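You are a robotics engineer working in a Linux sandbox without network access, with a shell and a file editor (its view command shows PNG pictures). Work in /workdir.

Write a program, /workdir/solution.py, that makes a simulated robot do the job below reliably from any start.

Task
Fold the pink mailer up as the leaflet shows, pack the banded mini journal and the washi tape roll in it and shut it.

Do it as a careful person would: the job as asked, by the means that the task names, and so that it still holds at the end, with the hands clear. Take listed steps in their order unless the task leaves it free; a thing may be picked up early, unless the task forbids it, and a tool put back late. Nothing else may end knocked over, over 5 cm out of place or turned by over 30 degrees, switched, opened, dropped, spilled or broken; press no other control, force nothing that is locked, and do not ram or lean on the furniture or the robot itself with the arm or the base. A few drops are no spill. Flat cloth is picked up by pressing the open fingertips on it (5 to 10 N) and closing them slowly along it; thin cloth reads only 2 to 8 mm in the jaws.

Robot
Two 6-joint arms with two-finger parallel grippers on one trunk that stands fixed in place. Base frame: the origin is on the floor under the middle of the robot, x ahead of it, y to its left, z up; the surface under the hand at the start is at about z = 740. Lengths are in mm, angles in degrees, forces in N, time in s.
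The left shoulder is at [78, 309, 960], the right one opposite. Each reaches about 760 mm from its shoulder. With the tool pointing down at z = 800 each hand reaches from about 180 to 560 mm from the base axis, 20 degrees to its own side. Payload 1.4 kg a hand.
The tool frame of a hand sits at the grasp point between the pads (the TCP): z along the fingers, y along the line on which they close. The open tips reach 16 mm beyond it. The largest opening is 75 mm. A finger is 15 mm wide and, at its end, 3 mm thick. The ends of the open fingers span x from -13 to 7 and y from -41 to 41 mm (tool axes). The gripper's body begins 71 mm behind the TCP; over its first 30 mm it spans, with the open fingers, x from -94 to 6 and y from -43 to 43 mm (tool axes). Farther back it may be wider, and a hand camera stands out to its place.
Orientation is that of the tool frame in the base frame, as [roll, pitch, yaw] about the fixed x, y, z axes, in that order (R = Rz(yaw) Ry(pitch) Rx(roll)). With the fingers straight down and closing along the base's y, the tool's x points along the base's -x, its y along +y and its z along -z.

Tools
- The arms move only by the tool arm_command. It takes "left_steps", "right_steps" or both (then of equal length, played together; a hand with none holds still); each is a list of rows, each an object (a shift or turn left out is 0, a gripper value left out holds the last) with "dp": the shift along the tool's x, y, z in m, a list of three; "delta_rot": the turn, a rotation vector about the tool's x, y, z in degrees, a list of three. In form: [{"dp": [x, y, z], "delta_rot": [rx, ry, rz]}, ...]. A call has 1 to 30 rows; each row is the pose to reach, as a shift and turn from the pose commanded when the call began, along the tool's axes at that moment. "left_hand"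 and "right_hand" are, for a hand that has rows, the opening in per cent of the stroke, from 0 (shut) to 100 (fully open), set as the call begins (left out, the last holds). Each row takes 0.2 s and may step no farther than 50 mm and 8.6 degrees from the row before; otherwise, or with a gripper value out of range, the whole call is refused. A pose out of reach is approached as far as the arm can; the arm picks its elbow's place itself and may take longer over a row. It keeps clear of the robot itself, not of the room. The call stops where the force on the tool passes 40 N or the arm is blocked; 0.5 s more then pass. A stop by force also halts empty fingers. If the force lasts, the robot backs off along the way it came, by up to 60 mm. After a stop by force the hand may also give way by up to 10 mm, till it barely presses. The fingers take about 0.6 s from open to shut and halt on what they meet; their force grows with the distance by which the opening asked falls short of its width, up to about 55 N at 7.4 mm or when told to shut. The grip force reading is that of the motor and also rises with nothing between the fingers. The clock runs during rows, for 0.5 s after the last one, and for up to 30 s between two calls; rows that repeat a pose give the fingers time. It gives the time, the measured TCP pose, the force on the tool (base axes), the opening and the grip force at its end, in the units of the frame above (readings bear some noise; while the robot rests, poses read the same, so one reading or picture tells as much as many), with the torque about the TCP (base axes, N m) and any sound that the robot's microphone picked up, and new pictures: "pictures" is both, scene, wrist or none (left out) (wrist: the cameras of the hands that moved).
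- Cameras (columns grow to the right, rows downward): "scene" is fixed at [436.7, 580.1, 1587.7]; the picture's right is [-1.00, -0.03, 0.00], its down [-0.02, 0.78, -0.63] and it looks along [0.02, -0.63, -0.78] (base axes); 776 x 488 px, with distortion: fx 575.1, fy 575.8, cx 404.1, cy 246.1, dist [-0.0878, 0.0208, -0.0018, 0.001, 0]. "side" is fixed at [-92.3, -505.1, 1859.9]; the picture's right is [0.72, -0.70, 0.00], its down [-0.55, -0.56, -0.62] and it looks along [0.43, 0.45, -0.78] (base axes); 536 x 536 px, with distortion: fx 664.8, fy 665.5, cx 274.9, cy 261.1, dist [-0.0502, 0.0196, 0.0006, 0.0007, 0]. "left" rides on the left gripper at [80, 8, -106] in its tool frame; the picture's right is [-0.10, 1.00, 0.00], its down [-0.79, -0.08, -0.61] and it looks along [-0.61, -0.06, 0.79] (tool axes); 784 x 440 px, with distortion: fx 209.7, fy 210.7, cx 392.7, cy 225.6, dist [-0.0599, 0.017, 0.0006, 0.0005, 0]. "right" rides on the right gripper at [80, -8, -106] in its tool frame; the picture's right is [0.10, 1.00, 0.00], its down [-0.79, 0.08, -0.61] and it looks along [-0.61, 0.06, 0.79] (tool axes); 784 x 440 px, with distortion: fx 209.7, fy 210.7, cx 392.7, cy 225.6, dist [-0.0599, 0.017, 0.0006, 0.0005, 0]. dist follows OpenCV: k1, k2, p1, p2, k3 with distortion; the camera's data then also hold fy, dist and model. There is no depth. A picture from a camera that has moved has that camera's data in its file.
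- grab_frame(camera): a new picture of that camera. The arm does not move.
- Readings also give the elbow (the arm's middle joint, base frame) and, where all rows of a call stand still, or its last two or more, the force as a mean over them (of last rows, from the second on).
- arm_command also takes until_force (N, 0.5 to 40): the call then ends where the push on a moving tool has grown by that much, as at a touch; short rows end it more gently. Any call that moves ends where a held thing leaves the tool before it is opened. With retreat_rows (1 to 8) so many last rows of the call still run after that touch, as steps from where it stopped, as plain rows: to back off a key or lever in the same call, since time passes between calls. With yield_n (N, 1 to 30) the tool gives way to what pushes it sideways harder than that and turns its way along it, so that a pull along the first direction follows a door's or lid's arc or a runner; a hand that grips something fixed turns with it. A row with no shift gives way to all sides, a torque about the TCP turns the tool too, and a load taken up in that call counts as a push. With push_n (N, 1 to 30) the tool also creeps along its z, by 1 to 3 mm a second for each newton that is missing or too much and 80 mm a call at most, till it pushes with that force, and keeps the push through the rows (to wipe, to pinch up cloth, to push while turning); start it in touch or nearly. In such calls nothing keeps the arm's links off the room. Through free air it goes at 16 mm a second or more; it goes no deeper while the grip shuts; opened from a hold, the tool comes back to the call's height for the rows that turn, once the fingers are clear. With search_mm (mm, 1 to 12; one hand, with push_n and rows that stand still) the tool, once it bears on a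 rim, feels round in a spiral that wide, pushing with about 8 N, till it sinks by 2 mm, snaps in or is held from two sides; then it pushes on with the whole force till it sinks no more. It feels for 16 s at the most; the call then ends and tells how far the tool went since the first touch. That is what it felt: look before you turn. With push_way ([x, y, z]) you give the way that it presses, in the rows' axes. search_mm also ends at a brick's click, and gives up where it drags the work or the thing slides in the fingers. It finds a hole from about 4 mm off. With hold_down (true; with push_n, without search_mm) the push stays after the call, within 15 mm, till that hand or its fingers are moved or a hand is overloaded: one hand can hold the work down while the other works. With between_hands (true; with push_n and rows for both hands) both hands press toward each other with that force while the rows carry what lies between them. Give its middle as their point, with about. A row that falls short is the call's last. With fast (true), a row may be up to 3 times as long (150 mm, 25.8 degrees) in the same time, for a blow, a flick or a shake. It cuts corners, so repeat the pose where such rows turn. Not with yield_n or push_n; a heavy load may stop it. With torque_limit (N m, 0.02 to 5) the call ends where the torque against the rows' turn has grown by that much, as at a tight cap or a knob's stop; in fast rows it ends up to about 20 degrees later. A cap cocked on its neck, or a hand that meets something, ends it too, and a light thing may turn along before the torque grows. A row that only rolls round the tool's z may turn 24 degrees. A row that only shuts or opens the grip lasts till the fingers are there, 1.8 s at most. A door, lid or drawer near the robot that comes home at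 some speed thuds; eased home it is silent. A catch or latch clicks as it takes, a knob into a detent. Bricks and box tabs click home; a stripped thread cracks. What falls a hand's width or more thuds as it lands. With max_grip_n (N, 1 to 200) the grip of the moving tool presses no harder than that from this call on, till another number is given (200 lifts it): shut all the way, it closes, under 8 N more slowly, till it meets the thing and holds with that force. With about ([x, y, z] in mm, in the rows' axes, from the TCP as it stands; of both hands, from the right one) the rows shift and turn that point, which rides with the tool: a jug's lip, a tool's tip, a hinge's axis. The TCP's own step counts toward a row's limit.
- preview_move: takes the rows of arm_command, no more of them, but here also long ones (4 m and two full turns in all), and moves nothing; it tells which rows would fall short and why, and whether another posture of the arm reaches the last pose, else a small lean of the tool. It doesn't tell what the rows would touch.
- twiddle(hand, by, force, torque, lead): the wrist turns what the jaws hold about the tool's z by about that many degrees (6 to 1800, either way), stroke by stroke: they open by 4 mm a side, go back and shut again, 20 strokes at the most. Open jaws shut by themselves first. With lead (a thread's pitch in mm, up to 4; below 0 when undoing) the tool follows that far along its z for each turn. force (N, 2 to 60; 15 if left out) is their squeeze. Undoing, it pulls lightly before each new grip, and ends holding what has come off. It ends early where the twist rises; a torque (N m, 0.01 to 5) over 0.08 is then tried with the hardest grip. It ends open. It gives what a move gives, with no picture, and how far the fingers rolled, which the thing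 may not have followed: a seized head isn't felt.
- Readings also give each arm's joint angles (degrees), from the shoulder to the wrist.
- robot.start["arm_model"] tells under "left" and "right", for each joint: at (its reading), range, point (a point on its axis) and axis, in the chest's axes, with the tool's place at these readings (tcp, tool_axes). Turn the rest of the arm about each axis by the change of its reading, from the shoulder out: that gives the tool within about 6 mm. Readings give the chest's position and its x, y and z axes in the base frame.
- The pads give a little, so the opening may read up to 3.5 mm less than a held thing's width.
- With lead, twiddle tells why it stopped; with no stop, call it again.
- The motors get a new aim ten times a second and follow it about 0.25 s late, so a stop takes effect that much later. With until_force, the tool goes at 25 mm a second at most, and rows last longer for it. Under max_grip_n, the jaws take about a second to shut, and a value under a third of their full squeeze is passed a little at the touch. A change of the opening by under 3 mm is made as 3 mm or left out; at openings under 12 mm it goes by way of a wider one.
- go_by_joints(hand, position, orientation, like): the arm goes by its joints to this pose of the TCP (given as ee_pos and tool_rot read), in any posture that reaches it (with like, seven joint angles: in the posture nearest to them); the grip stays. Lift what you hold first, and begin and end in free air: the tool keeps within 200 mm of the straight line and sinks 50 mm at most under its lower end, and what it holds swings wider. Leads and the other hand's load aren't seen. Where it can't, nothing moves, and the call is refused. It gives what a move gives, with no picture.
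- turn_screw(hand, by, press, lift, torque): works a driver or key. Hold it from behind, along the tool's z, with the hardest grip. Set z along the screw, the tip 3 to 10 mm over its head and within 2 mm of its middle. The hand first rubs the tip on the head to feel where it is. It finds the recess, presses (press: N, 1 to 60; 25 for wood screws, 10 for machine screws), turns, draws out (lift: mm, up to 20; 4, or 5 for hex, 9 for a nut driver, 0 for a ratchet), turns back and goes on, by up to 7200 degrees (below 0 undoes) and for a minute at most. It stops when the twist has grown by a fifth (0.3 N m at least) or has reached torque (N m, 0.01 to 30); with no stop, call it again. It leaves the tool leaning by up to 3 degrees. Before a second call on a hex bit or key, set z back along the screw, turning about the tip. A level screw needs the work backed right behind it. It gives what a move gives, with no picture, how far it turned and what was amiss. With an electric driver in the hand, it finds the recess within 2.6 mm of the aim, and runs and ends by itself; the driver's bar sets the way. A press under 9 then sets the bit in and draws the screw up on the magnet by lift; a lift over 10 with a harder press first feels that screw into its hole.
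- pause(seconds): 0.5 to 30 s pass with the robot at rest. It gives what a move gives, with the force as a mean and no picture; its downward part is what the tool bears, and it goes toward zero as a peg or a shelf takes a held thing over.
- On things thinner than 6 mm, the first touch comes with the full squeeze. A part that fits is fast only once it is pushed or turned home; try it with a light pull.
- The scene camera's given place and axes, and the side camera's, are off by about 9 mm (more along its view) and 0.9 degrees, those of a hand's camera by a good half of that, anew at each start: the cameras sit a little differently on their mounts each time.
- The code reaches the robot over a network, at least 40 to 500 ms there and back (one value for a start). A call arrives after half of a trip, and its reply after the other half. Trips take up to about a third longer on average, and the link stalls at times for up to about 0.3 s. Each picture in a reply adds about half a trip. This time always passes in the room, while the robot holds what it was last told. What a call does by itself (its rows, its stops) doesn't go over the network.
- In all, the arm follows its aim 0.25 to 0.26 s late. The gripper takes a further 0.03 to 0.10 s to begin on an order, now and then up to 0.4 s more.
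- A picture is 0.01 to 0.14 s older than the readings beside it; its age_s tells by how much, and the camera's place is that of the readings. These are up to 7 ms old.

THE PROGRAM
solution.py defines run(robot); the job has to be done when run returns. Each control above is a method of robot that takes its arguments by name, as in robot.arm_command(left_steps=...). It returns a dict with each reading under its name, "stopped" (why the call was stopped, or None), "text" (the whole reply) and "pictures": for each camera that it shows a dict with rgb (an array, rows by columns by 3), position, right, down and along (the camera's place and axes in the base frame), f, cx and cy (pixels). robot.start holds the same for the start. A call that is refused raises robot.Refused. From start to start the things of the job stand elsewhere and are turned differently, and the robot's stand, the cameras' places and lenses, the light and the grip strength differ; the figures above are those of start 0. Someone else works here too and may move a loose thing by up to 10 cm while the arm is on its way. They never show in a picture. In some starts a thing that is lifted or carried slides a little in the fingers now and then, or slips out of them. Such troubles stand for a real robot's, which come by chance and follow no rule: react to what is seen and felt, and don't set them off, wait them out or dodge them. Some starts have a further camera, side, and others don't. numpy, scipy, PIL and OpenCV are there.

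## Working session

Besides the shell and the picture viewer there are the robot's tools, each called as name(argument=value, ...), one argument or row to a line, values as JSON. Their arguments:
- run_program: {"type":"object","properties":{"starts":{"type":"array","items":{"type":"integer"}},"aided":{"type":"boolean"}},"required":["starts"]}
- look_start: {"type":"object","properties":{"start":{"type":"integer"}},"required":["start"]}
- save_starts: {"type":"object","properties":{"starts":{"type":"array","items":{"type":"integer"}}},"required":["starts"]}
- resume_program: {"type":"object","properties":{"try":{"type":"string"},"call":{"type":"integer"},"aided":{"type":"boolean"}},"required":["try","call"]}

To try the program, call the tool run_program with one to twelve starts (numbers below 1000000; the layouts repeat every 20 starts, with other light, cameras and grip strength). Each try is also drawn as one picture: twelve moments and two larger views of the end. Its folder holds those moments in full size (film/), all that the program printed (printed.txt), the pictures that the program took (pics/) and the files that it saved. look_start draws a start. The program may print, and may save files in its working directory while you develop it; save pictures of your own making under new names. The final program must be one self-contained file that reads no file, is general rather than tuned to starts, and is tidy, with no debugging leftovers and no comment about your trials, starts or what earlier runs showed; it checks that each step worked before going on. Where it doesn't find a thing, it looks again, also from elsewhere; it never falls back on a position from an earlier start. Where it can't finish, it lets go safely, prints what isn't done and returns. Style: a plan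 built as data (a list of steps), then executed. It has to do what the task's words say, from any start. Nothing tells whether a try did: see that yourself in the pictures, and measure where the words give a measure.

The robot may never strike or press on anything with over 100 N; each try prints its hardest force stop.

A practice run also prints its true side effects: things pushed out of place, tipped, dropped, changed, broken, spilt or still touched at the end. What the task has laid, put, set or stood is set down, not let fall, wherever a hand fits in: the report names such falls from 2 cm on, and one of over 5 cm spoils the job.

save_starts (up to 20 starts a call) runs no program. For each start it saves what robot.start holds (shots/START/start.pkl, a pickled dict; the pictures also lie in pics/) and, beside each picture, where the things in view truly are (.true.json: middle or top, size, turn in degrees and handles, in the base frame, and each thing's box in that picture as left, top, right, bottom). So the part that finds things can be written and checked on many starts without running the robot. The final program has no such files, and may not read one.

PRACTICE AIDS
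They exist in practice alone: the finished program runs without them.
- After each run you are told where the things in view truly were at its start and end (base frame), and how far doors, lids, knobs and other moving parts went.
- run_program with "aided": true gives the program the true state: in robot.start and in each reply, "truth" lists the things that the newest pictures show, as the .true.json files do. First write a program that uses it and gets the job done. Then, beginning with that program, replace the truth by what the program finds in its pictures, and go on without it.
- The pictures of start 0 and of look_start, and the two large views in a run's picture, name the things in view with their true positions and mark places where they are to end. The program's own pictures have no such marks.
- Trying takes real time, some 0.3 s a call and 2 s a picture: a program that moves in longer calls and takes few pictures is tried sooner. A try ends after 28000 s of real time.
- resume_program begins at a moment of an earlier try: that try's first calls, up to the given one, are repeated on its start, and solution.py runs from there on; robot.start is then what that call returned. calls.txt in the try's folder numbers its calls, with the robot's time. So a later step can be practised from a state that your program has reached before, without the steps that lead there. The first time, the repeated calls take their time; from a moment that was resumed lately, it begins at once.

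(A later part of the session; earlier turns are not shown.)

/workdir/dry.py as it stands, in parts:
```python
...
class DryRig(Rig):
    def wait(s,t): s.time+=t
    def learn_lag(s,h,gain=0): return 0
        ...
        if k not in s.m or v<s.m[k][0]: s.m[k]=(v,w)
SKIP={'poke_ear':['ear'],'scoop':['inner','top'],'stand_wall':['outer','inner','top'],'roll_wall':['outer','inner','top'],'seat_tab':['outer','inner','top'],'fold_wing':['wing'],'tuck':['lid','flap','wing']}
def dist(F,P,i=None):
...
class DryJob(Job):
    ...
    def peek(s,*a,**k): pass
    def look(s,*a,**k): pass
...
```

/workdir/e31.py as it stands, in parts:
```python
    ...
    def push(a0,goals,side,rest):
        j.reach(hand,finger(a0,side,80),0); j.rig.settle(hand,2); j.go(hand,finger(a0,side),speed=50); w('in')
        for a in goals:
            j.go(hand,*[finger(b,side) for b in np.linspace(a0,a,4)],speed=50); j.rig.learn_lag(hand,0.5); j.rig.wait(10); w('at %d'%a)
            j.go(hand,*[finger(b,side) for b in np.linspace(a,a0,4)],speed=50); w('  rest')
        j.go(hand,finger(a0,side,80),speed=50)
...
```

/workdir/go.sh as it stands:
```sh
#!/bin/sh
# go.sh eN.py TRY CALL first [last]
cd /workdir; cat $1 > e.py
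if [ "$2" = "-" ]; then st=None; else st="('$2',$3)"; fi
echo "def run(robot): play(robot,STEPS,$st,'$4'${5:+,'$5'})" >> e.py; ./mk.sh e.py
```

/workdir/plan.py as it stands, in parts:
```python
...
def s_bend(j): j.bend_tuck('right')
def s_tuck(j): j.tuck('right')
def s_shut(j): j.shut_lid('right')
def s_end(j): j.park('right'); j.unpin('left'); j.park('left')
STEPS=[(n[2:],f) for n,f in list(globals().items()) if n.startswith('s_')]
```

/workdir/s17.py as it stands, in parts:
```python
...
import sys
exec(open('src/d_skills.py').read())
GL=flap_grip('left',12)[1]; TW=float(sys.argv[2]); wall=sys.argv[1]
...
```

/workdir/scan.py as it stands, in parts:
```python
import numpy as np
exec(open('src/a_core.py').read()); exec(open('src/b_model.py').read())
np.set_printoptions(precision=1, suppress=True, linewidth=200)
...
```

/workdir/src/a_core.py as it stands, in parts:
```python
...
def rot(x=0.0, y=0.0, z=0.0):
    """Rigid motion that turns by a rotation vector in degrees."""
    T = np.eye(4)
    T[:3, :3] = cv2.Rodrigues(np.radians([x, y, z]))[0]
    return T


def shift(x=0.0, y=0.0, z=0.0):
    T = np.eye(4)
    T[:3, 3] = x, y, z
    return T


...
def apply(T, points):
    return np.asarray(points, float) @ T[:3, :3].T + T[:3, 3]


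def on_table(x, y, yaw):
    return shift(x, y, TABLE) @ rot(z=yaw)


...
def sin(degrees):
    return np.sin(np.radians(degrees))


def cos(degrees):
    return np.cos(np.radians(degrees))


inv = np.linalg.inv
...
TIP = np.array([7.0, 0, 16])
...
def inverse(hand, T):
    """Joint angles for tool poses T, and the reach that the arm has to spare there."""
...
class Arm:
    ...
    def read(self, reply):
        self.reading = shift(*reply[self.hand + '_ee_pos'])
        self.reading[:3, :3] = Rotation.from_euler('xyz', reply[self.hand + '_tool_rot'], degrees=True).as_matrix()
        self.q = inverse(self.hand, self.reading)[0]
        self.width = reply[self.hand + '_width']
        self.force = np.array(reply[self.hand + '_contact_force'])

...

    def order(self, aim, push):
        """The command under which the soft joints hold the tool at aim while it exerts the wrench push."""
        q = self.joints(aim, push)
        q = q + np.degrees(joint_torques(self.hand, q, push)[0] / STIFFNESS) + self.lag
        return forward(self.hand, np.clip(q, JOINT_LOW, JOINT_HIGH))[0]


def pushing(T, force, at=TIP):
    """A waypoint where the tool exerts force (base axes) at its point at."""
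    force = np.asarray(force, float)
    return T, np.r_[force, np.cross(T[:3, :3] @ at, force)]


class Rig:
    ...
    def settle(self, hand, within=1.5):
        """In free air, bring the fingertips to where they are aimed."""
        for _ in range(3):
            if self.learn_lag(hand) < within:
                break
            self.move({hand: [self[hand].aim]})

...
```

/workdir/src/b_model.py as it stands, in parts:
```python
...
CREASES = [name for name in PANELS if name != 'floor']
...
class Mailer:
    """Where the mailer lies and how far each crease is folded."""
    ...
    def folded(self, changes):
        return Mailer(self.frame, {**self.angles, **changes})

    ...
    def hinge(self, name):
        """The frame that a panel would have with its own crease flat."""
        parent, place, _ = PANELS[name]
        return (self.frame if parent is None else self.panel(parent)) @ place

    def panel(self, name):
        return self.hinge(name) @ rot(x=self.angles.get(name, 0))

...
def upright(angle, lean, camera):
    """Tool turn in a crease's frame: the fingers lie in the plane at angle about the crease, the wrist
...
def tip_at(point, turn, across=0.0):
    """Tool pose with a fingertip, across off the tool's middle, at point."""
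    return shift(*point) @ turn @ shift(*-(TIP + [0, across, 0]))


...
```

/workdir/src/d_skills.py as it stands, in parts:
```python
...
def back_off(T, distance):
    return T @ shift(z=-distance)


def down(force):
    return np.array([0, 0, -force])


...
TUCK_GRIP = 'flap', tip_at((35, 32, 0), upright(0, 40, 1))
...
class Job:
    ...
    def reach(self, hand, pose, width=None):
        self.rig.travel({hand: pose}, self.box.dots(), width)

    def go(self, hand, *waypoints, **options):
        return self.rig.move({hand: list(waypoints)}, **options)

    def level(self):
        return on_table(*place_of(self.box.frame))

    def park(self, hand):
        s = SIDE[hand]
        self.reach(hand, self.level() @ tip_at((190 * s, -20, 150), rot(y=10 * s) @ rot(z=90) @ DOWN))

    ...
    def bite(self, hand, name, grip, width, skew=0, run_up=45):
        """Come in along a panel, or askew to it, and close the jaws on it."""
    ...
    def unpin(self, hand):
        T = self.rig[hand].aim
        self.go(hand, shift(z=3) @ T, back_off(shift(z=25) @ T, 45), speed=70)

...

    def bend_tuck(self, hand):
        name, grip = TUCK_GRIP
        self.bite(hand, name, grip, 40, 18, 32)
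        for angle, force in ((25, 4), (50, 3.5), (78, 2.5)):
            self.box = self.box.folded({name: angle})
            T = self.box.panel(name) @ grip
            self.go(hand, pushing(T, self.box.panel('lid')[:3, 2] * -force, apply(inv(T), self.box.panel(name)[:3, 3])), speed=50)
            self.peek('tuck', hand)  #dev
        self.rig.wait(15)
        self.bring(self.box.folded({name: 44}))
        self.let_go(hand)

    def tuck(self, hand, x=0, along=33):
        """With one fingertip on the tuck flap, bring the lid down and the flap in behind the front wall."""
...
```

```bash
cd /workdir && python3 - <<'E'
s=open('src/d_skills.py').read()
i=s.index("    def bend_tuck(self, hand):")
s=s[:i]+'''    def bend_tuck(self, hand, goal=128):
        """Bend the tuck flap in the jaws as far as the wrist turns, and then on with one finger."""
        (name, grip), arm = TUCK_GRIP, self.rig[hand]

        def finger(angle, width, force):
            P = self.box.folded({'lid': 2, name: angle}).panel(name)
            turn = self.box.hinge(name) @ upright(np.interp(angle, (80, 130), (74, 66)), 40, 1)
            turn[:3, 3] = 0
            drag = (60 - force * (32 + 100 * cos(angle))) / (100 * sin(angle)) if force else 0
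            return pushing(tip_at(apply(P, (35, 32, -1.5)), turn, -width / 2), P[:3, :3] @ (0, drag, force), TIP - [0, width / 2, 0])

        self.bite(hand, name, grip, 40, 18, 32)
        for angle, force in ((25, 4), (50, 3.5), (78, 2.5)):
            self.box = self.box.folded({name: angle})
            T = self.box.panel(name) @ grip
            self.go(hand, pushing(T, self.box.panel('lid')[:3, 2] * -force, apply(inv(T), self.box.panel(name)[:3, 3])), speed=50)
            self.peek('tuck', hand)  #dev
        self.grips.pop(hand)
        free = arm.lag.copy()
        for angle, width, force in ((80, 3, 4), (84, 9, 6), (90, 16, 6), (98, 26, 6), (110, 30, 6), (goal - 6, 30, 6), (goal, 30, 6)):
            self.go(hand, finger(angle, width, force), width=width, speed=40)
            self.rig.learn_lag(hand, 0.5)
            self.peek('tuck %d' % angle, hand, all=['lid', 'flap'])  #dev
        self.rig.wait(15)
        arm.lag = free
        self.go(hand, finger(100, 30, 3), finger(70, 30, 0), back_off(finger(60, 30, 0)[0], 50), speed=50)
        self.box = self.box.folded({name: 70})

    def shut_lid(self, hand, x=15, lean=30):
        """With a finger on the tuck flap and one on the lid, lead the flap in behind the front wall and press the lid down."""
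        arm, rest = self.rig[hand], self.box.angles

        def jaws(point, tilt, across, force):
            T = self.level() @ tip_at(point, rot(x=90) @ upright(tilt, lean, 1), across)
            return pushing(T, down(force))

        def on(name, along, lid, flap=0):
            return apply(Mailer(shift(), rest).folded({'lid': lid, 'flap': flap}).panel(name), (x, along, -1.5))

        def astride(lid, flap, force, off=0):
            tilt = max(-12, lid + flap / 2 - 90)
            width = min(48, (35 * sin(flap) + 1.5 * (1 - cos(flap))) / cos(lid - tilt))
            return jaws(on('flap', 35, lid, flap) + (0, 0, off), tilt, width / 2, force), width

        (ready, _), width = astride(rest['lid'], rest['flap'], 0, 25)
        self.reach(hand, ready, width)
        self.look(hand)
        self.go(hand, astride(rest['lid'], rest['flap'], 0, 8)[0], speed=40)
        self.rig.settle(hand, 1)
        free = arm.lag.copy()
        for row in ((8, 78, 3), (13, 88, 5), (20, 98, 5.5), (30, 106, 5), (42, 113, 4.5), (52, 118, 4), (60, 119, 4), (67, 118, 4)):
            pose, width = astride(*row)
            self.go(hand, pose, width=width, max_grip_n=200, speed=35)
            self.rig.learn_lag(hand, 0.6)
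            self.peek('tuck %s' % (row,), hand, all=['lid', 'flap'])  #dev
        for lid, tilt, width, force in ((69, 27, 44, 4), (72, 12, 56, 5), (86, 0, 62, 7)):
            self.go(hand, jaws(on('lid', 67, lid), tilt, -width / 2, force), width=width, speed=25)
            self.peek('down %d' % lid, hand, all=['lid', 'flap'])  #dev
        arm.lag = free
        self.go(hand, jaws(on('lid', 67, 92), 0, -31, 10), speed=14, dwell=2)
        self.peek('down', hand, all=['lid', 'flap'])  #dev
        self.rig.wait(20)
        self.box = self.box.folded({'lid': 90, 'flap': 90})
        self.go(hand, jaws(on('lid', 67, 90), 0, -31, 0), jaws(on('lid', 67, 90) + (0, 0, 50), 0, -31, 0), speed=40)
        self.peek('shut', hand, all=['lid', 'flap'])  #dev
'''
open('src/d_skills.py','w').write(s)
p=open('plan.py').read().replace("def s_tuck(j): j.tuck('right')\n","")
p=p.replace("j.unpin('left'); j.park('left')\nSTEPS","j.unpin('left'); j.park('left'); j.rig.wait(30); j.peek('late',all=['lid','flap'],cam='scene side left right')\nSTEPS")
open('plan.py','w').write(p)
E
sed -i "s/'tuck':\['lid','flap','wing'\]/'shut_lid':['lid','flap','wing'],'bend_tuck':['flap']/" dry.py
python3 dry.py plan.py 110_start0 460 bend end; ./go.sh plan.py 110_start0 460 bend end
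```

```text
bend       43s rbox -0 (flap bite at [ 35  49 190] w0)
shut TROUBLE the right hand cannot reach its place
15 calls
```

```bash
cd /workdir && cat > o11.py <<'E'
exec(open('/workdir/ol.py').read())
TR={n:90 for n in CREASES if n not in ('lid','flap')}; TR.update({'front':88,'back':89,'lid':3})
for place in ((388,83,-86),):
  B=Mailer(on_table(*place)).folded(TR)
  for lean in (10,20,30,40,50):
   for cam in (1,-1):
    o=[]
    for l,f,t,w in ((3,70,-12,48),(20,98,-12,43),(3,70,0,48),(42,113,8,41),(67,118,36,37),(86,90,0,62)):
        p=apply(Mailer(shift(),B.angles).folded({'lid':l,'flap':f}).panel('flap'),(15,35,-1.5)); T=B.frame@tip_at(p,rot(x=90)@upright(t,lean*cam,cam),cam*w/2)
        q,sp=inverse('right',T); o.append('%s %.0f'%(q[3:].round().astype(int),sp))
    print(lean,cam,*o)
E
python3 o11.py
```

```text
10 1 [ 99  75 -49] -69 [ 97  75 -47] -36 [ 92  83 -47] -34 [ 56  89 -42] 47 [ 13 114 -41] 141 [ 53  83 -42] 47
10 -1 [102  75 122] -8 [ 80  75 124] 28 [ 75  82 124] 29 [ 42  87 129] 117 [ -3 109 130] 222 [ 38  82 129] 116
20 1 [ 95  67 -50] -43 [ 91  67 -48] -8 [ 87  75 -48] -6 [ 43  82 -44] 79 [ -1 106 -46] 178 [ 39  76 -44] 79
20 -1 [ 81  67 121] 20 [ 66  67 123] 56 [ 61  73 122] 56 [ 30  78 126] 144 [-16  98 125] 246 [ 26  74 127] 142
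30 1 [ 89  59 -50] -15 [ 69  59 -47] 21 [ 64  66 -49] 22 [ 30  74 -45] 110 [-14  96 -49] 212 [ 25  68 -44] 111
30 -1 [ 66  58 121] 47 [ 53  58 123] 84 [ 49  64 121] 81 [ 18  69 125] 168 [-28  86 121] 260 [ 13  65 126] 164
40 1 [ 69  51 -48] 14 [ 53  51 -46] 52 [ 49  58 -49] 51 [ 17  65 -46] 140 [-26  85 -52] 240 [ 12  60 -44] 141
40 -1 [ 52  49 122] 74 [ 40  50 124] 110 [ 36  55 122] 104 [  6  60 125] 187 [-39  74 119] 265 [  1  56 126] 182
50 1 [ 50  43 -45] 45 [ 37  43 -43] 83 [ 35  49 -47] 80 [  4  56 -45] 168 [-39  74 -54] 261 [ -2  51 -42] 168
50 -1 [ 37  41 125] 101 [ 25  41 128] 137 [ 23  45 124] 126 [ -7  50 126] 201 [-49  63 118] 261 [-13  47 129] 194
```

```bash
cd /workdir && sed -i 's/def shut_lid(self, hand, x=15, lean=30)/def shut_lid(self, hand, x=15, lean=46)/' src/d_skills.py; python3 dry.py plan.py 110_start0 460 bend end; ./go.sh plan.py 110_start0 460 bend end
```

```text
bend       43s rbox -0 (flap bite at [ 35  49 190] w0)
shut       89s 
end       130s 
33 calls
```

resume_program(
  try="110_start0",
  call=460,
  aided=true,
)

```text
start 0: the program ran to its end; ended at 1089 s after 75 calls; force stops 0; side effects: none; picture: runs/111_start0/film.png
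truly, at the start (base frame, mm): pink mailer middle [390.0, 70.0, 741.0], turned -108.0 degrees; banded mini journal middle [508.0, -229.0, 752.0], turned -5.0 degrees; pink mailer inside top [394.0, 69.0, 743.0], turned -108.0 degrees; washi tape roll middle [495.0, -323.0, 752.0], turned 171.0 degrees; order board middle [503.0, -269.0, 742.0], turned -9.0 degrees; pink mailer right inner wall middle [333.0, -102.0, 741.0], turned to -0.0 degrees (shut 90.0, open 0.0); pink mailer right wall top middle [343.0, -72.0, 741.0], turned to -0.0 degrees (shut 90.0, open 0.0); pink mailer right back ear middle [431.0, -57.0, 741.0], turned to 0.0 degrees (shut 90.0, open 0.0); pink mailer right outer wall middle [353.0, -42.0, 741.0], turned to -0.0 degrees (shut 90.0, open 0.0); pink mailer right lid wing middle [511.0, -73.0, 741.0], turned to 0.0 degrees (shut 90.0, open 0.0); pink mailer right front ear middle [281.0, -7.0, 741.0], turned to -0.0 degrees (shut 90.0, open 0.0); pink mailer left front ear middle [349.0, 197.0, 741.0], turned to -0.0 degrees (shut 90.0, open 0.0); pink mailer back wall middle [467.0, 45.0, 741.0], turned to -0.0 degrees (shut 90.0, open 0.0); pink mailer left inner wall middle [447.0, 242.0, 741.0], turned to -0.0 degrees (shut 90.0, open 0.0); pink mailer lid middle [542.0, 20.0, 741.0], turned to -0.0 degrees (shut 90.0, open 0.0); pink mailer left wall top middle [437.0, 212.0, 741.0], turned to -0.0 degrees (shut 90.0, open 0.0)
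truly, at the end (base frame, mm): banded mini journal middle [384.0, 108.0, 751.0], turned -86.0 degrees; washi tape roll middle [373.0, 46.0, 751.0], turned -178.0 degrees; pink mailer left wall top middle [380.0, 166.0, 800.0], turned to 83.1 degrees (shut 90.0, open 0.0); pink mailer right wall top middle [393.0, -4.0, 799.0], turned to 93.8 degrees (shut 90.0, open 0.0); pink mailer left lid wing middle [379.0, 158.0, 783.0], turned to 89.4 degrees (shut 90.0, open 0.0); pink mailer right lid wing middle [391.0, 5.0, 783.0], turned to 91.9 degrees (shut 90.0, open 0.0); pink mailer left outer wall middle [379.0, 169.0, 771.0], turned to 89.6 degrees (shut 90.0, open 0.0); pink mailer right outer wall middle [393.0, -7.0, 771.0], turned to 89.5 degrees (shut 90.0, open 0.0); pink mailer left inner wall middle [380.0, 162.0, 772.0], turned to 96.2 degrees (shut 90.0, open 0.0); pink mailer lid middle [387.0, 81.0, 804.0], turned to 83.9 degrees (shut 90.0, open 0.0); pink mailer tuck flap middle [338.0, 77.0, 783.0], turned to 95.1 degrees (shut 90.0, open 0.0); pink mailer front wall middle [335.0, 77.0, 770.0], turned to 89.2 degrees (shut 90.0, open 0.0); pink mailer back wall middle [437.0, 85.0, 771.0], turned to 91.2 degrees (shut 90.0, open 0.0); order board middle [503.0, -269.0, 742.0], turned -8.0 degrees
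truly, parts that move: pink mailer right inner wall turns from 90 (shut) to 0 (open) degrees: -0 at the start, -0 to 85.5 on the way, 85.5 at the end; pink mailer right wall top turns from 90 (shut) to 0 (open) degrees: -0 at the start, -0 to 94.3 on the way, 93.8 at the end; pink mailer right back ear turns from 90 (shut) to 0 (open) degrees: 0 at the start, 0 to 89.5 on the way, 89.5 at the end; pink mailer right outer wall turns from 90 (shut) to 0 (open) degrees: -0 at the start, -0 to 89.5 on the way, 89.5 at the end; pink mailer right lid wing turns from 90 (shut) to 0 (open) degrees: 0 at the start, 0 to 92 on the way, 91.9 at the end; pink mailer right front ear turns from 90 (shut) to 0 (open) degrees: -0 at the start, -0 to -0 on the way, -0 at the end; pink mailer left front ear turns from 90 (shut) to 0 (open) degrees: -0 at the start, -0 to -0 on the way, -0 at the end; pink mailer back wall turns from 90 (shut) to 0 (open) degrees: -0 at the start, -0 to 91.3 on the way, 91.2 at the end
ok 
467 in | err [ 2.7 -2.9  2.7] F [ 1.  -1.6 -0.4] w 40.0
469 bitten lid=6 flap=14 | err [ 2.3 -3.3  2.7] F [1.2 1.4 2.1] w 2.0
471 tuck | err [3.6 3.5 2. ] F [ 5.3 -5.1  0.2] w 2.3
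473 tuck lid=6 flap=47 | err [ 5.  -3.   1.7] F [-0.3  0.   0.1] w 2.3
475 tuck lid=7 flap=71 | err [ 5.1 -7.1  1. ] F [-0.7 -0.5  1. ] w 2.0
477 tuck 80 lid=8 flap=68 | err [  4.6 -10.4   2.5] F [ 0.5 -1.3  4.8] w 2.9
479 tuck 84 lid=6 flap=84 | err [ 4.3 -6.  -2.2] F [-0.1 -3.3  6.4] w 10.1
481 tuck 90 lid=6 flap=100 | err [ 4.6 -4.1 -8. ] F [ 1.3 -1.9  5.1] w 16.5
483 tuck 98 lid=6 flap=109 | err [ 4.2 -2.  -8. ] F [-1.5 -3.   5.9] w 26.7
485 tuck 110 lid=6 flap=116 | err [ 4.  -1.7 -5.4] F [ 0.6 -2.3  4.4] w 29.9
487 tuck 122 lid=6 flap=130 | err [ 3.4 -0.7 -5.2] F [ 0.7 -3.1  0.5] w 29.9
489 tuck 128 lid=6 flap=138 | err [ 3.2  0.2 -6.5] F [ 1.5 -2.3  5.1] w 29.9
492 look flap=84
MARK 492 bend
    [388  82 -85   0   0  -2] front=90 back=89 lid=3 flap=84 lfe=89 lbe=89 lw=90 lo=90 lt=82 li=97 rfe=89 rbe=89 rw=92 ro=90 rt=94 ri=85
494 look 
500 tuck (8, 78, 3) lid=8 flap=96 | err [  5.9  -2.1 -10.9] F [-1.9  3.3  2.4] w 37.7
502 tuck (13, 88, 5) lid=11 flap=106 | err [ 6.3 -0.4 -8.6] F [-1.2  7.8  3.6] w 40.3
504 tuck (20, 98, 5.5) lid=13 flap=111 | err [ 5.8  3.2 -2.8] F [-0.1  1.2  2.3] w 43.2
506 tuck (30, 106, 5) lid=20 flap=115 | err [3.5 5.  3.6] F [1.7 2.1 2.3] w 43.2
508 tuck (42, 113, 4.5) lid=34 flap=118 | err [2.7 1.7 3.7] F [0.8 4.3 3.3] w 40.6
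510 tuck (52, 118, 4) lid=50 flap=120 | err [ 2.8 -3.   0.2] F [0.8 3.3 2.9] w 38.3
512 tuck (60, 119, 4) lid=60 flap=118 | err [ 2.7 -5.  -1.3] F [0.7 1.4 2.3] w 38.0
514 tuck (67, 118, 4) lid=66 flap=117 | err [ 2.4 -4.7 -0.7] F [0.9 1.7 2.7] w 38.0
516 down 69 lid=69 flap=104 | err [-0.9 -3.2 -2.4] F [1.  0.5 0.9] w 44.1
518 down 72 lid=69 flap=104 | err [-4.  -0.5 -0.4] F [ 3.6 -2.   2.7] w 56.0
520 down 86 lid=91 flap=88 | err [-6.4 -5.6 -7.6] F [ 2.7 -4.   5.5] w 62.1
522 down lid=91 flap=88 | err [-0.8 -3.1 -1.3] F [-1.1  0.6  8.5] w 62.1
525 shut lid=91 flap=89 moved [ 0 -2  0  0  0 -1] | err [ 1.1 -0.9 -1.9] F [-0.1 -0.6 -1.3] w 62.1
526 look moved [ 0 -2  0  0  0 -1]
MARK 526 shut
    [386  81 -85   0   0  -2] front=89 back=91 lid=90 flap=89 lfe=89 lbe=89 lw=89 lo=90 lt=83 li=96 rfe=89 rbe=89 rw=92 ro=90 rt=94 ri=86
534 late lid=84 flap=95
535 look lid=84 flap=95
MARK 535 end
    [387  81 -85   0   0  -2] front=89 back=91 lid=84 flap=95 lfe=89 lbe=89 lw=89 lo=90 lt=83 li=96 rfe=89 rbe=89 rw=92 ro=90 rt=94 ri=86
```

View /workdir/runs/111_start0/film.png

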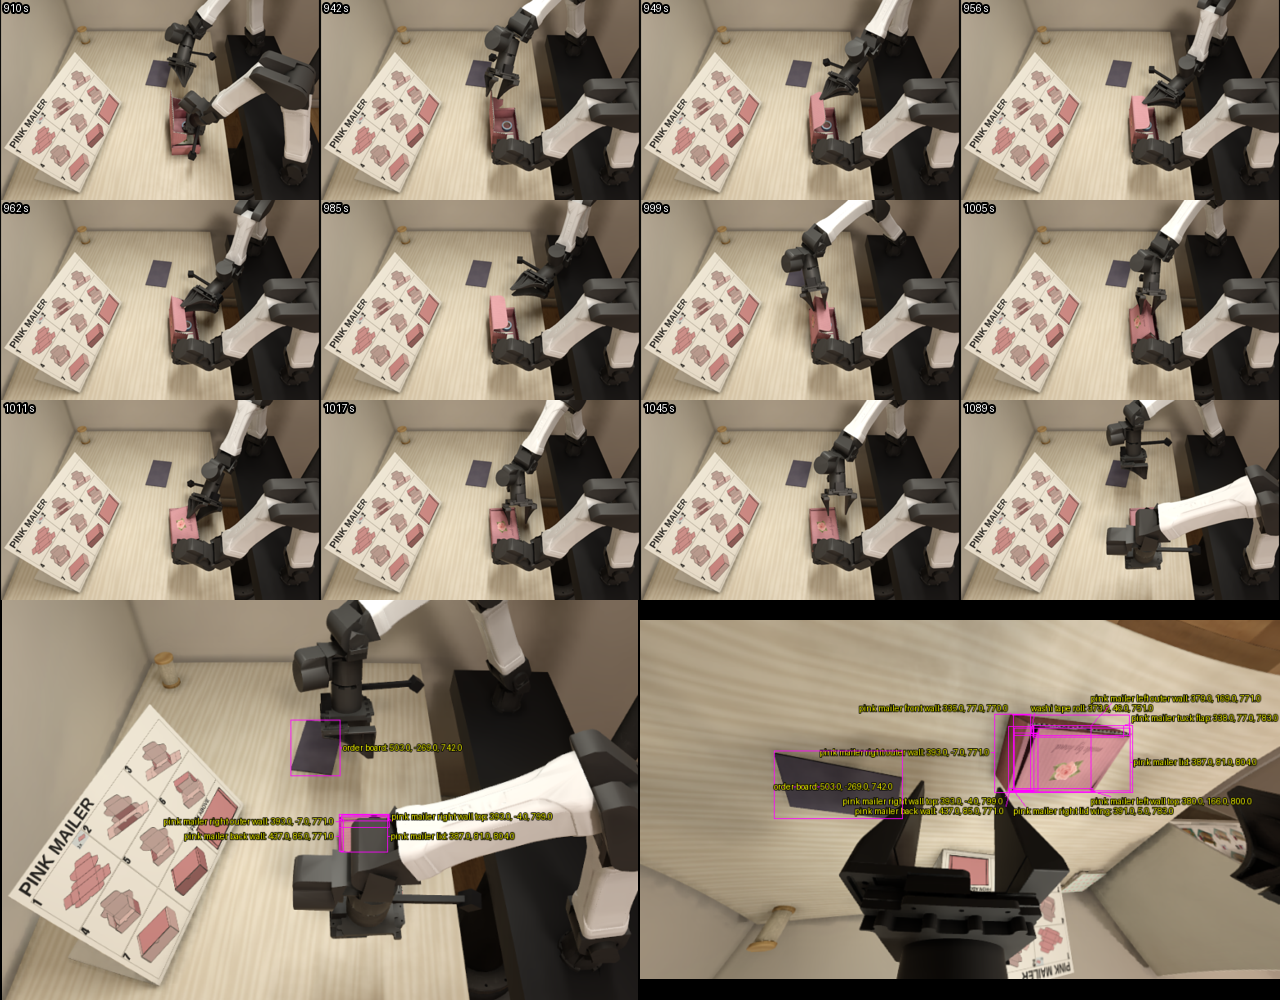

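```bash
cd /workdir; cp -r src src_ctx12; python3 - <<'E'
s=open('src/d_skills.py').read()
s=s.replace("def bend_tuck(self, hand, goal=128)","def bend_tuck(self, hand, goal=110)")
s=s.replace("((80, 3, 4), (84, 9, 6), (90, 16, 6), (98, 26, 6), (110, 30, 6), (goal - 6, 30, 6), (goal, 30, 6))","((80, 3, 4), (84, 9, 5), (90, 16, 4.5), (98, 26, 4.5), (goal - 4, 28, 4.5), (goal, 28, 4.5))")
s=s.replace("""        self.rig.wait(15)
        arm.lag = free
        self.go(hand, finger(100, 30, 3), finger(70, 30, 0), back_off(finger(60, 30, 0)[0], 50), speed=50)
        self.box = self.box.folded({name: 70})""","""        self.rig.wait(4)
        arm.lag = free
        self.go(hand, finger(90, 28, 3), finger(60, 28, 0), back_off(finger(52, 28, 0)[0], 50), speed=50)
        self.box = self.box.folded({name: 62})""")
s=s.replace("((8, 78, 3), (13, 88, 5), (20, 98, 5.5), (30, 106, 5), (42, 113, 4.5), (52, 118, 4), (60, 119, 4), (67, 118, 4))","((6, 70, 2), (9, 80, 3.5), (13, 90, 4.5), (20, 99, 5), (30, 106, 5), (42, 112, 4.5), (52, 115, 4), (60, 116, 4), (67, 115, 4))")
s=s.replace("((69, 27, 44, 4), (72, 12, 56, 5), (86, 0, 62, 7))","((69, 27, 44, 3), (72, 12, 56, 4), (84, 0, 62, 5))")
open('src/d_skills.py','w').write(s)
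p=open('plan.py').read()
p=p.replace("j.rig.wait(30); j.peek('late',all=['lid','flap'],cam='scene side left right')","[(j.peek('late',all=['lid','flap'],cam='right'),j.rig.wait(t)) for t in (10,20,30,30,30,1)]")
open('plan.py','w').write(p)
E
./go.sh plan.py 110_start0 460 bend end
```

```text
(no output)
```

resume_program(
  try="110_start0",
  call=460,
  aided=true,
)

```text
start 0: the program ran to its end; ended at 1174 s after 83 calls; force stops 0; side effects: none; picture: runs/112_start0/film.png
truly, at the start (base frame, mm): pink mailer middle [390.0, 70.0, 741.0], turned -108.0 degrees; banded mini journal middle [508.0, -229.0, 752.0], turned -5.0 degrees; pink mailer inside top [394.0, 69.0, 743.0], turned -108.0 degrees; washi tape roll middle [495.0, -323.0, 752.0], turned 171.0 degrees; order board middle [503.0, -269.0, 742.0], turned -9.0 degrees; pink mailer right inner wall middle [333.0, -102.0, 741.0], turned to -0.0 degrees (shut 90.0, open 0.0); pink mailer right wall top middle [343.0, -72.0, 741.0], turned to -0.0 degrees (shut 90.0, open 0.0); pink mailer right back ear middle [431.0, -57.0, 741.0], turned to 0.0 degrees (shut 90.0, open 0.0); pink mailer right outer wall middle [353.0, -42.0, 741.0], turned to -0.0 degrees (shut 90.0, open 0.0); pink mailer right lid wing middle [511.0, -73.0, 741.0], turned to 0.0 degrees (shut 90.0, open 0.0); pink mailer right front ear middle [281.0, -7.0, 741.0], turned to -0.0 degrees (shut 90.0, open 0.0); pink mailer left front ear middle [349.0, 197.0, 741.0], turned to -0.0 degrees (shut 90.0, open 0.0); pink mailer back wall middle [467.0, 45.0, 741.0], turned to -0.0 degrees (shut 90.0, open 0.0); pink mailer left inner wall middle [447.0, 242.0, 741.0], turned to -0.0 degrees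 (shut 90.0, open 0.0); pink mailer lid middle [542.0, 20.0, 741.0], turned to -0.0 degrees (shut 90.0, open 0.0); pink mailer left wall top middle [437.0, 212.0, 741.0], turned to -0.0 degrees (shut 90.0, open 0.0)
truly, at the end (base frame, mm): pink mailer middle [388.0, 81.0, 741.0], turned -85.0 degrees; banded mini journal middle [385.0, 108.0, 751.0], turned -85.0 degrees; pink mailer inside top [392.0, 81.0, 743.0], turned -85.0 degrees; washi tape roll middle [376.0, 47.0, 751.0], turned -177.0 degrees; pink mailer left lid wing middle [378.0, 158.0, 812.0], turned to 89.4 degrees (shut 90.0, open 0.0); pink mailer right lid wing middle [392.0, 5.0, 812.0], turned to 91.9 degrees (shut 90.0, open 0.0); pink mailer left wall top middle [380.0, 166.0, 800.0], turned to 82.7 degrees (shut 90.0, open 0.0); pink mailer right wall top middle [395.0, -4.0, 799.0], turned to 93.9 degrees (shut 90.0, open 0.0); pink mailer left outer wall middle [380.0, 169.0, 771.0], turned to 89.6 degrees (shut 90.0, open 0.0); pink mailer right outer wall middle [396.0, -7.0, 771.0], turned to 89.5 degrees (shut 90.0, open 0.0); pink mailer left inner wall middle [380.0, 162.0, 772.0], turned to 96.6 degrees (shut 90.0, open 0.0); pink mailer left front ear middle [351.0, 163.0, 769.0], turned to 89.4 degrees (shut 90.0, open 0.0); pink mailer right inner wall middle [395.0, 0.0, 771.0], turned to 85.4 degrees (shut 90.0, open 0.0); pink mailer tuck flap middle [332.0, 76.0, 856.0], turned to 41.2 degrees (shut 90.0, open 0.0); pink mailer lid middle [398.0, 82.0, 829.0], turned to 53.1 degrees (shut 90.0, open 0.0); pink mailer front wall middle [337.0, 76.0, 770.0], turned to 90.6 degrees (shut 90.0, open 0.0)
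truly, parts that move: pink mailer right inner wall turns from 90 (shut) to 0 (open) degrees: -0 at the start, -0 to 85.4 on the way, 85.4 at the end; pink mailer right wall top turns from 90 (shut) to 0 (open) degrees: -0 at the start, -0 to 94.3 on the way, 93.9 at the end; pink mailer right back ear turns from 90 (shut) to 0 (open) degrees: 0 at the start, 0 to 0 on the way, 0 at the end; pink mailer right outer wall turns from 90 (shut) to 0 (open) degrees: -0 at the start, -0 to 89.5 on the way, 89.5 at the end; pink mailer right lid wing turns from 90 (shut) to 0 (open) degrees: 0 at the start, 0 to 92 on the way, 91.9 at the end; pink mailer right front ear turns from 90 (shut) to 0 (open) degrees: -0 at the start, -0 to -0 on the way, -0 at the end; pink mailer left front ear turns from 90 (shut) to 0 (open) degrees: -0 at the start, -0 to 90 on the way, 89.4 at the end; pink mailer back wall turns from 90 (shut) to 0 (open) degrees: -0 at the start, -0 to 91.3 on the way, 90.9 at the end
 [ 1.1 -3.7  2.5] F [0.2 1.3 2.5] w 2.0
472 tuck | err [3.1 3.2 2.8] F [-0.4  0.1  0.9] w 2.3
474 tuck lid=5 flap=46 | err [ 3.8 -2.8  1.5] F [-1.8 -0.6 -0.2] w 2.0
476 tuck lid=6 flap=72 | err [ 3.9 -5.2  1.4] F [-1.1 -1.   2.8] w 2.0
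478 tuck 80 lid=8 flap=68 | err [ 3.7 -8.6  2.7] F [-0.4 -1.7  4.9] w 2.9
480 tuck 84 lid=7 flap=70 | err [ 3.6 -4.2  3.1] F [ 2.1 -2.   5.1] w 10.1
482 tuck 90 lid=7 flap=70 | err [ 2.3 -0.6  6.1] F [ 2.3 -1.9  4.5] w 16.5
484 tuck 98 lid=7 flap=70 | err [1.8 1.4 8.6] F [ 2.  -3.4  5. ] w 27.0
486 tuck 106 lid=7 flap=72 | err [-0.2  1.7 12.4] F [ 2.7 -3.   6.8] w 27.0
488 tuck 110 lid=6 flap=82 | err [ 0.4  3.6 11.2] F [ 3.4 -3.7  7.8] w 27.0
491 look lid=6 flap=48
MARK 491 bend
    [388  82 -85   0   0  -2] front=90 back=90 lid=6 flap=48 lfe=90 lbe=89 lw=90 lo=90 lt=82 li=97 rfe=89 rbe=89 rw=92 ro=89 rt=94 ri=85
493 look 
499 tuck (6, 70, 2) lid=14 flap=52 | err [ 0.5  0.9 -3.5] F [ 2.9 -5.5 -1.2] w 35.4
501 tuck (9, 80, 3.5) lid=20 flap=53 | err [ 4.5  2.7 -1.8] F [ 0.2 -1.6  2.8] w 38.3
503 tuck (13, 90, 4.5) lid=30 flap=59 | err [ 3.9 -4.5 -4.3] F [-1.   3.5  3. ] w 41.5
505 tuck (20, 99, 5) lid=43 flap=55 | err [  3.  -11.3  -5.7] F [-2.1  4.8  4.2] w 41.5
507 tuck (30, 106, 5) lid=53 flap=54 | err [  3.  -11.6  -4. ] F [-2.5  3.4  2.6] w 44.7
509 tuck (42, 112, 4.5) lid=66 flap=51 | err [ 2.9 -9.4 -3.9] F [-1.6  2.2  2.2] w 41.8
511 tuck (52, 115, 4) lid=76 flap=49 | err [ 0.8 -8.4 -3.9] F [-2.6  2.2  0.7] w 41.8
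513 tuck (60, 116, 4) lid=81 flap=49 | err [ 0.6 -6.3  0.6] F [-2.2  2.1 -0.8] w 38.9
515 tuck (67, 115, 4) lid=86 flap=46 | err [ 0.  -5.3  3.8] F [-0.8 -1.4  4.3] w 38.9
517 down 69 lid=86 flap=46 | err [0.3 3.1 2.8] F [ 1.3 -2.9  1.2] w 43.8
519 down 72 lid=82 flap=46 | err [ 6.3  4.  -7.2] F [ 0.7 -2.5  1.6] w 56.0
521 down 84 lid=82 flap=48 | err [ 2.8 16.7 -2.2] F [ 0.8 -3.2  2.6] w 62.1
523 down lid=86 flap=40 | err [ 1.2 12.2  3.3] F [-1.5  2.9  8.6] w 62.1
526 shut lid=55 flap=41 | err [ 0.8 -2.5 -0.5] F [ 0.6 -0.1 -1.4] w 61.8
527 look lid=55 flap=41
MARK 527 shut
    [387  81 -85   0   0  -3] front=91 back=91 lid=55 flap=41 lfe=90 lbe=89 lw=89 lo=90 lt=83 li=97 rfe=89 rbe=89 rw=92 ro=90 rt=94 ri=85
531 late lid=53 flap=41
533 late lid=53 flap=41
535 late lid=53 flap=41
537 late lid=53 flap=41
539 late lid=53 flap=41
541 late lid=53 flap=41
543 look 
MARK 543 end
    [388  81 -85   0   0  -2] front=91 back=91 lid=53 flap=41 lfe=89 lbe=89 lw=89 lo=90 lt=83 li=97 rfe=89 rbe=89 rw=92 ro=90 rt=94 ri=85
```

```bash
cd /workdir && python3 - <<'E'
s=open('src/d_skills.py').read()
s=s.replace("def bend_tuck(self, hand, goal=110)","def bend_tuck(self, hand, goal=118)")
a=s.index("        for angle, width, force in ((80, 3, 4)"); b=s.index("        self.rig.wait(4)")
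s=s[:a]+'''        for angle, width, force in ((80, 3, 4), (84, 9, 6), (90, 16, 6), (98, 26, 6), (goal - 8, 28, 6), (goal, 28, 6)):
            self.go(hand, finger(angle, width, force), width=width, speed=40)
            self.rig.learn_lag(hand, 0.5)
            self.peek('tuck %d' % angle, hand, all=['lid', 'flap'])  #dev
        self.insist(hand, self.box.folded({name: goal}).panel(name)[:3, 2])
        self.peek('bent', hand, all=['lid', 'flap'])  #dev
'''+s[b:]
s=s.replace("    def level(self):",'''    def insist(self, hand, way, within=2):
        """Press on till the fingertips are as far along way as they are aimed."""
        arm = self.rig[hand]
        for _ in range(6):
            if (apply(arm.aim, TIP) - apply(arm.pose, TIP)) @ way < within:
                return
            self.go(hand, arm.pushed(way))

    def level(self):''')
open('src/d_skills.py','w').write(s)
s=open('src/a_core.py').read()
s=s.replace("    def order(self, aim, push):",'''    def pushed(self, force):
        """The waypoint where the tool is aimed, with force added to its push."""
        return self.aim, self.push + pushing(self.aim, force)[1]

    def order(self, aim, push):''')
open('src/a_core.py','w').write(s)
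E
./go.sh plan.py 110_start0 460 bend end
```

```text
(no output)
```

resume_program(
  try="110_start0",
  call=460,
  aided=true,
)

```text
start 0: the program ran to its end; ended at 1174 s after 83 calls; force stops 0; side effects: none; picture: runs/113_start0/film.png
truly, at the start (base frame, mm): pink mailer middle [390.0, 70.0, 741.0], turned -108.0 degrees; banded mini journal middle [508.0, -229.0, 752.0], turned -5.0 degrees; pink mailer inside top [394.0, 69.0, 743.0], turned -108.0 degrees; washi tape roll middle [495.0, -323.0, 752.0], turned 171.0 degrees; order board middle [503.0, -269.0, 742.0], turned -9.0 degrees; pink mailer right inner wall middle [333.0, -102.0, 741.0], turned to -0.0 degrees (shut 90.0, open 0.0); pink mailer right wall top middle [343.0, -72.0, 741.0], turned to -0.0 degrees (shut 90.0, open 0.0); pink mailer right back ear middle [431.0, -57.0, 741.0], turned to 0.0 degrees (shut 90.0, open 0.0); pink mailer right outer wall middle [353.0, -42.0, 741.0], turned to -0.0 degrees (shut 90.0, open 0.0); pink mailer right lid wing middle [511.0, -73.0, 741.0], turned to 0.0 degrees (shut 90.0, open 0.0); pink mailer right front ear middle [281.0, -7.0, 741.0], turned to -0.0 degrees (shut 90.0, open 0.0); pink mailer left front ear middle [349.0, 197.0, 741.0], turned to -0.0 degrees (shut 90.0, open 0.0); pink mailer back wall middle [467.0, 45.0, 741.0], turned to -0.0 degrees (shut 90.0, open 0.0); pink mailer left inner wall middle [447.0, 242.0, 741.0], turned to -0.0 degrees (shut 90.0, open 0.0); pink mailer lid middle [542.0, 20.0, 741.0], turned to -0.0 degrees (shut 90.0, open 0.0); pink mailer left wall top middle [437.0, 212.0, 741.0], turned to -0.0 degrees (shut 90.0, open 0.0)
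truly, at the end (base frame, mm): pink mailer middle [386.0, 81.0, 741.0], turned -85.0 degrees; banded mini journal middle [384.0, 108.0, 751.0], turned -85.0 degrees; pink mailer inside top [390.0, 81.0, 743.0], turned -85.0 degrees; washi tape roll middle [374.0, 46.0, 751.0], turned -178.0 degrees; pink mailer left wall top middle [380.0, 166.0, 800.0], turned to 82.6 degrees (shut 90.0, open 0.0); pink mailer right wall top middle [393.0, -4.0, 799.0], turned to 94.0 degrees (shut 90.0, open 0.0); pink mailer left outer wall middle [379.0, 169.0, 771.0], turned to 89.6 degrees (shut 90.0, open 0.0); pink mailer right outer wall middle [394.0, -8.0, 771.0], turned to 89.5 degrees (shut 90.0, open 0.0); pink mailer left lid wing middle [381.0, 158.0, 776.0], turned to 89.4 degrees (shut 90.0, open 0.0); pink mailer left inner wall middle [380.0, 162.0, 772.0], turned to 96.6 degrees (shut 90.0, open 0.0); pink mailer left front ear middle [350.0, 163.0, 769.0], turned to 89.4 degrees (shut 90.0, open 0.0); pink mailer right lid wing middle [394.0, 5.0, 776.0], turned to 91.9 degrees (shut 90.0, open 0.0); pink mailer right inner wall middle [393.0, -1.0, 771.0], turned to 85.3 degrees (shut 90.0, open 0.0); pink mailer lid middle [387.0, 81.0, 797.0], turned to 91.2 degrees (shut 90.0, open 0.0); pink mailer tuck flap middle [338.0, 77.0, 770.0], turned to 88.4 degrees (shut 90.0, open 0.0); pink mailer front wall middle [335.0, 76.0, 770.0], turned to 89.2 degrees (shut 90.0, open 0.0)
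truly, parts that move: pink mailer right inner wall turns from 90 (shut) to 0 (open) degrees: -0 at the start, -0 to 85.3 on the way, 85.3 at the end; pink mailer right wall top turns from 90 (shut) to 0 (open) degrees: -0 at the start, -0 to 94.3 on the way, 94 at the end; pink mailer right back ear turns from 90 (shut) to 0 (open) degrees: 0 at the start, 0 to 0 on the way, 0 at the end; pink mailer right outer wall turns from 90 (shut) to 0 (open) degrees: -0 at the start, -0 to 89.5 on the way, 89.5 at the end; pink mailer right lid wing turns from 90 (shut) to 0 (open) degrees: 0 at the start, 0 to 92 on the way, 91.9 at the end; pink mailer right front ear turns from 90 (shut) to 0 (open) degrees: -0 at the start, -0 to -0 on the way, -0 at the end; pink mailer left front ear turns from 90 (shut) to 0 (open) degrees: -0 at the start, -0 to 90 on the way, 89.4 at the end; pink mailer back wall turns from 90 (shut) to 0 (open) degrees: -0 at the start, -0 to 91.3 on the way, 91.2 at the end
d=6 flap=47 | err [ 5.9 -2.2  1.3] F [-1.   1.  -0.2] w 2.0
475 tuck lid=7 flap=72 | err [ 6.3 -6.1  1. ] F [-1.9  0.1 -0.6] w 2.0
477 tuck 80 lid=8 flap=69 | err [ 4.9 -8.9  2.4] F [-0.4 -2.5  6.3] w 2.9
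479 tuck 84 lid=7 flap=82 | err [ 5.  -5.2 -2.6] F [ 1.4 -5.2  4.2] w 10.1
481 tuck 90 lid=6 flap=96 | err [ 5.2 -3.4 -5.9] F [ 1.  -3.3  5.8] w 16.5
483 tuck 98 lid=6 flap=107 | err [ 4.8 -1.1 -6.5] F [ 0.2 -1.8  5.5] w 26.7
485 tuck 110 lid=6 flap=116 | err [ 4.2 -0.3 -3.5] F [ 0.3 -1.9  2.9] w 26.7
487 tuck 118 lid=4 flap=130 | err [  4.4  -3.9 -12.5] F [ 0.7 -1.6  1.9] w 26.7
488 bent lid=4 flap=130 | err [  4.4  -3.9 -12.5] F [ 0.7 -1.6  1.9] w 26.7
491 look flap=77
MARK 491 bend
    [388  82 -85   0   0  -2] front=90 back=89 lid=3 flap=77 lfe=90 lbe=89 lw=90 lo=90 lt=82 li=97 rfe=89 rbe=89 rw=92 ro=89 rt=94 ri=85
493 look 
499 tuck (6, 70, 2) lid=6 flap=77 | err [ 3.  -0.8 -4.3] F [-1.3  1.   0.8] w 36.5
501 tuck (9, 80, 3.5) lid=9 flap=93 | err [ 4.9 -1.8 -7.5] F [-2.4  3.9  2.1] w 36.5
503 tuck (13, 90, 4.5) lid=11 flap=100 | err [ 4.3 -1.1 -4.7] F [-0.1  2.   2. ] w 40.6
505 tuck (20, 99, 5) lid=14 flap=110 | err [ 3.9  2.3 -2.1] F [ 1.3 -2.3  2.1] w 41.5
507 tuck (30, 106, 5) lid=20 flap=113 | err [2.5 4.2 4.2] F [-0.7  2.6  3.8] w 44.4
509 tuck (42, 112, 4.5) lid=35 flap=116 | err [2.3 1.1 3.9] F [-1.   4.   5.3] w 41.8
511 tuck (52, 115, 4) lid=49 flap=116 | err [ 2.5 -3.   0.9] F [1.7 2.7 2.2] w 39.4
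513 tuck (60, 116, 4) lid=60 flap=114 | err [ 2.3 -5.1 -1.4] F [0.5 2.  3.4] w 39.1
515 tuck (67, 115, 4) lid=66 flap=112 | err [ 2.  -5.5  0.5] F [1.8 1.1 2.9] w 39.1
517 down 69 lid=66 flap=105 | err [-3.5 -2.5  0.8] F [ 1.9 -0.9 -0.2] w 44.1
519 down 72 lid=64 flap=105 | err [-6.2  2.9  4.7] F [ 1.3 -1.7  1.7] w 56.3
521 down 84 lid=83 flap=96 | err [-9.8  0.6 -0.5] F [ 0.7 -1.3  1.3] w 62.3
523 down lid=91 flap=88 | err [ 0.2 -4.3 -1.5] F [-1.8  0.2  6.2] w 62.3
526 shut lid=91 flap=88 moved [ 1 -2  0  0  0  0] | err [ 1.6 -2.4 -1.1] F [-1.  -0.  -1.4] w 62.3
527 look moved [ 1 -2  0  0  0  0]
MARK 527 shut
    [386  81 -85   0   0  -2] front=89 back=91 lid=91 flap=88 lfe=90 lbe=89 lw=89 lo=90 lt=82 li=97 rfe=89 rbe=89 rw=92 ro=89 rt=94 ri=85
531 late lid=91 flap=88
533 late lid=91 flap=88
535 late lid=91 flap=88
537 late lid=91 flap=88
539 late lid=91 flap=88
541 late lid=91 flap=88
543 look 
MARK 543 end
    [386  81 -85   0   0  -3] front=89 back=91 lid=91 flap=88 lfe=89 lbe=89 lw=89 lo=90 lt=83 li=97 rfe=89 rbe=89 rw=92 ro=90 rt=94 ri=85
```

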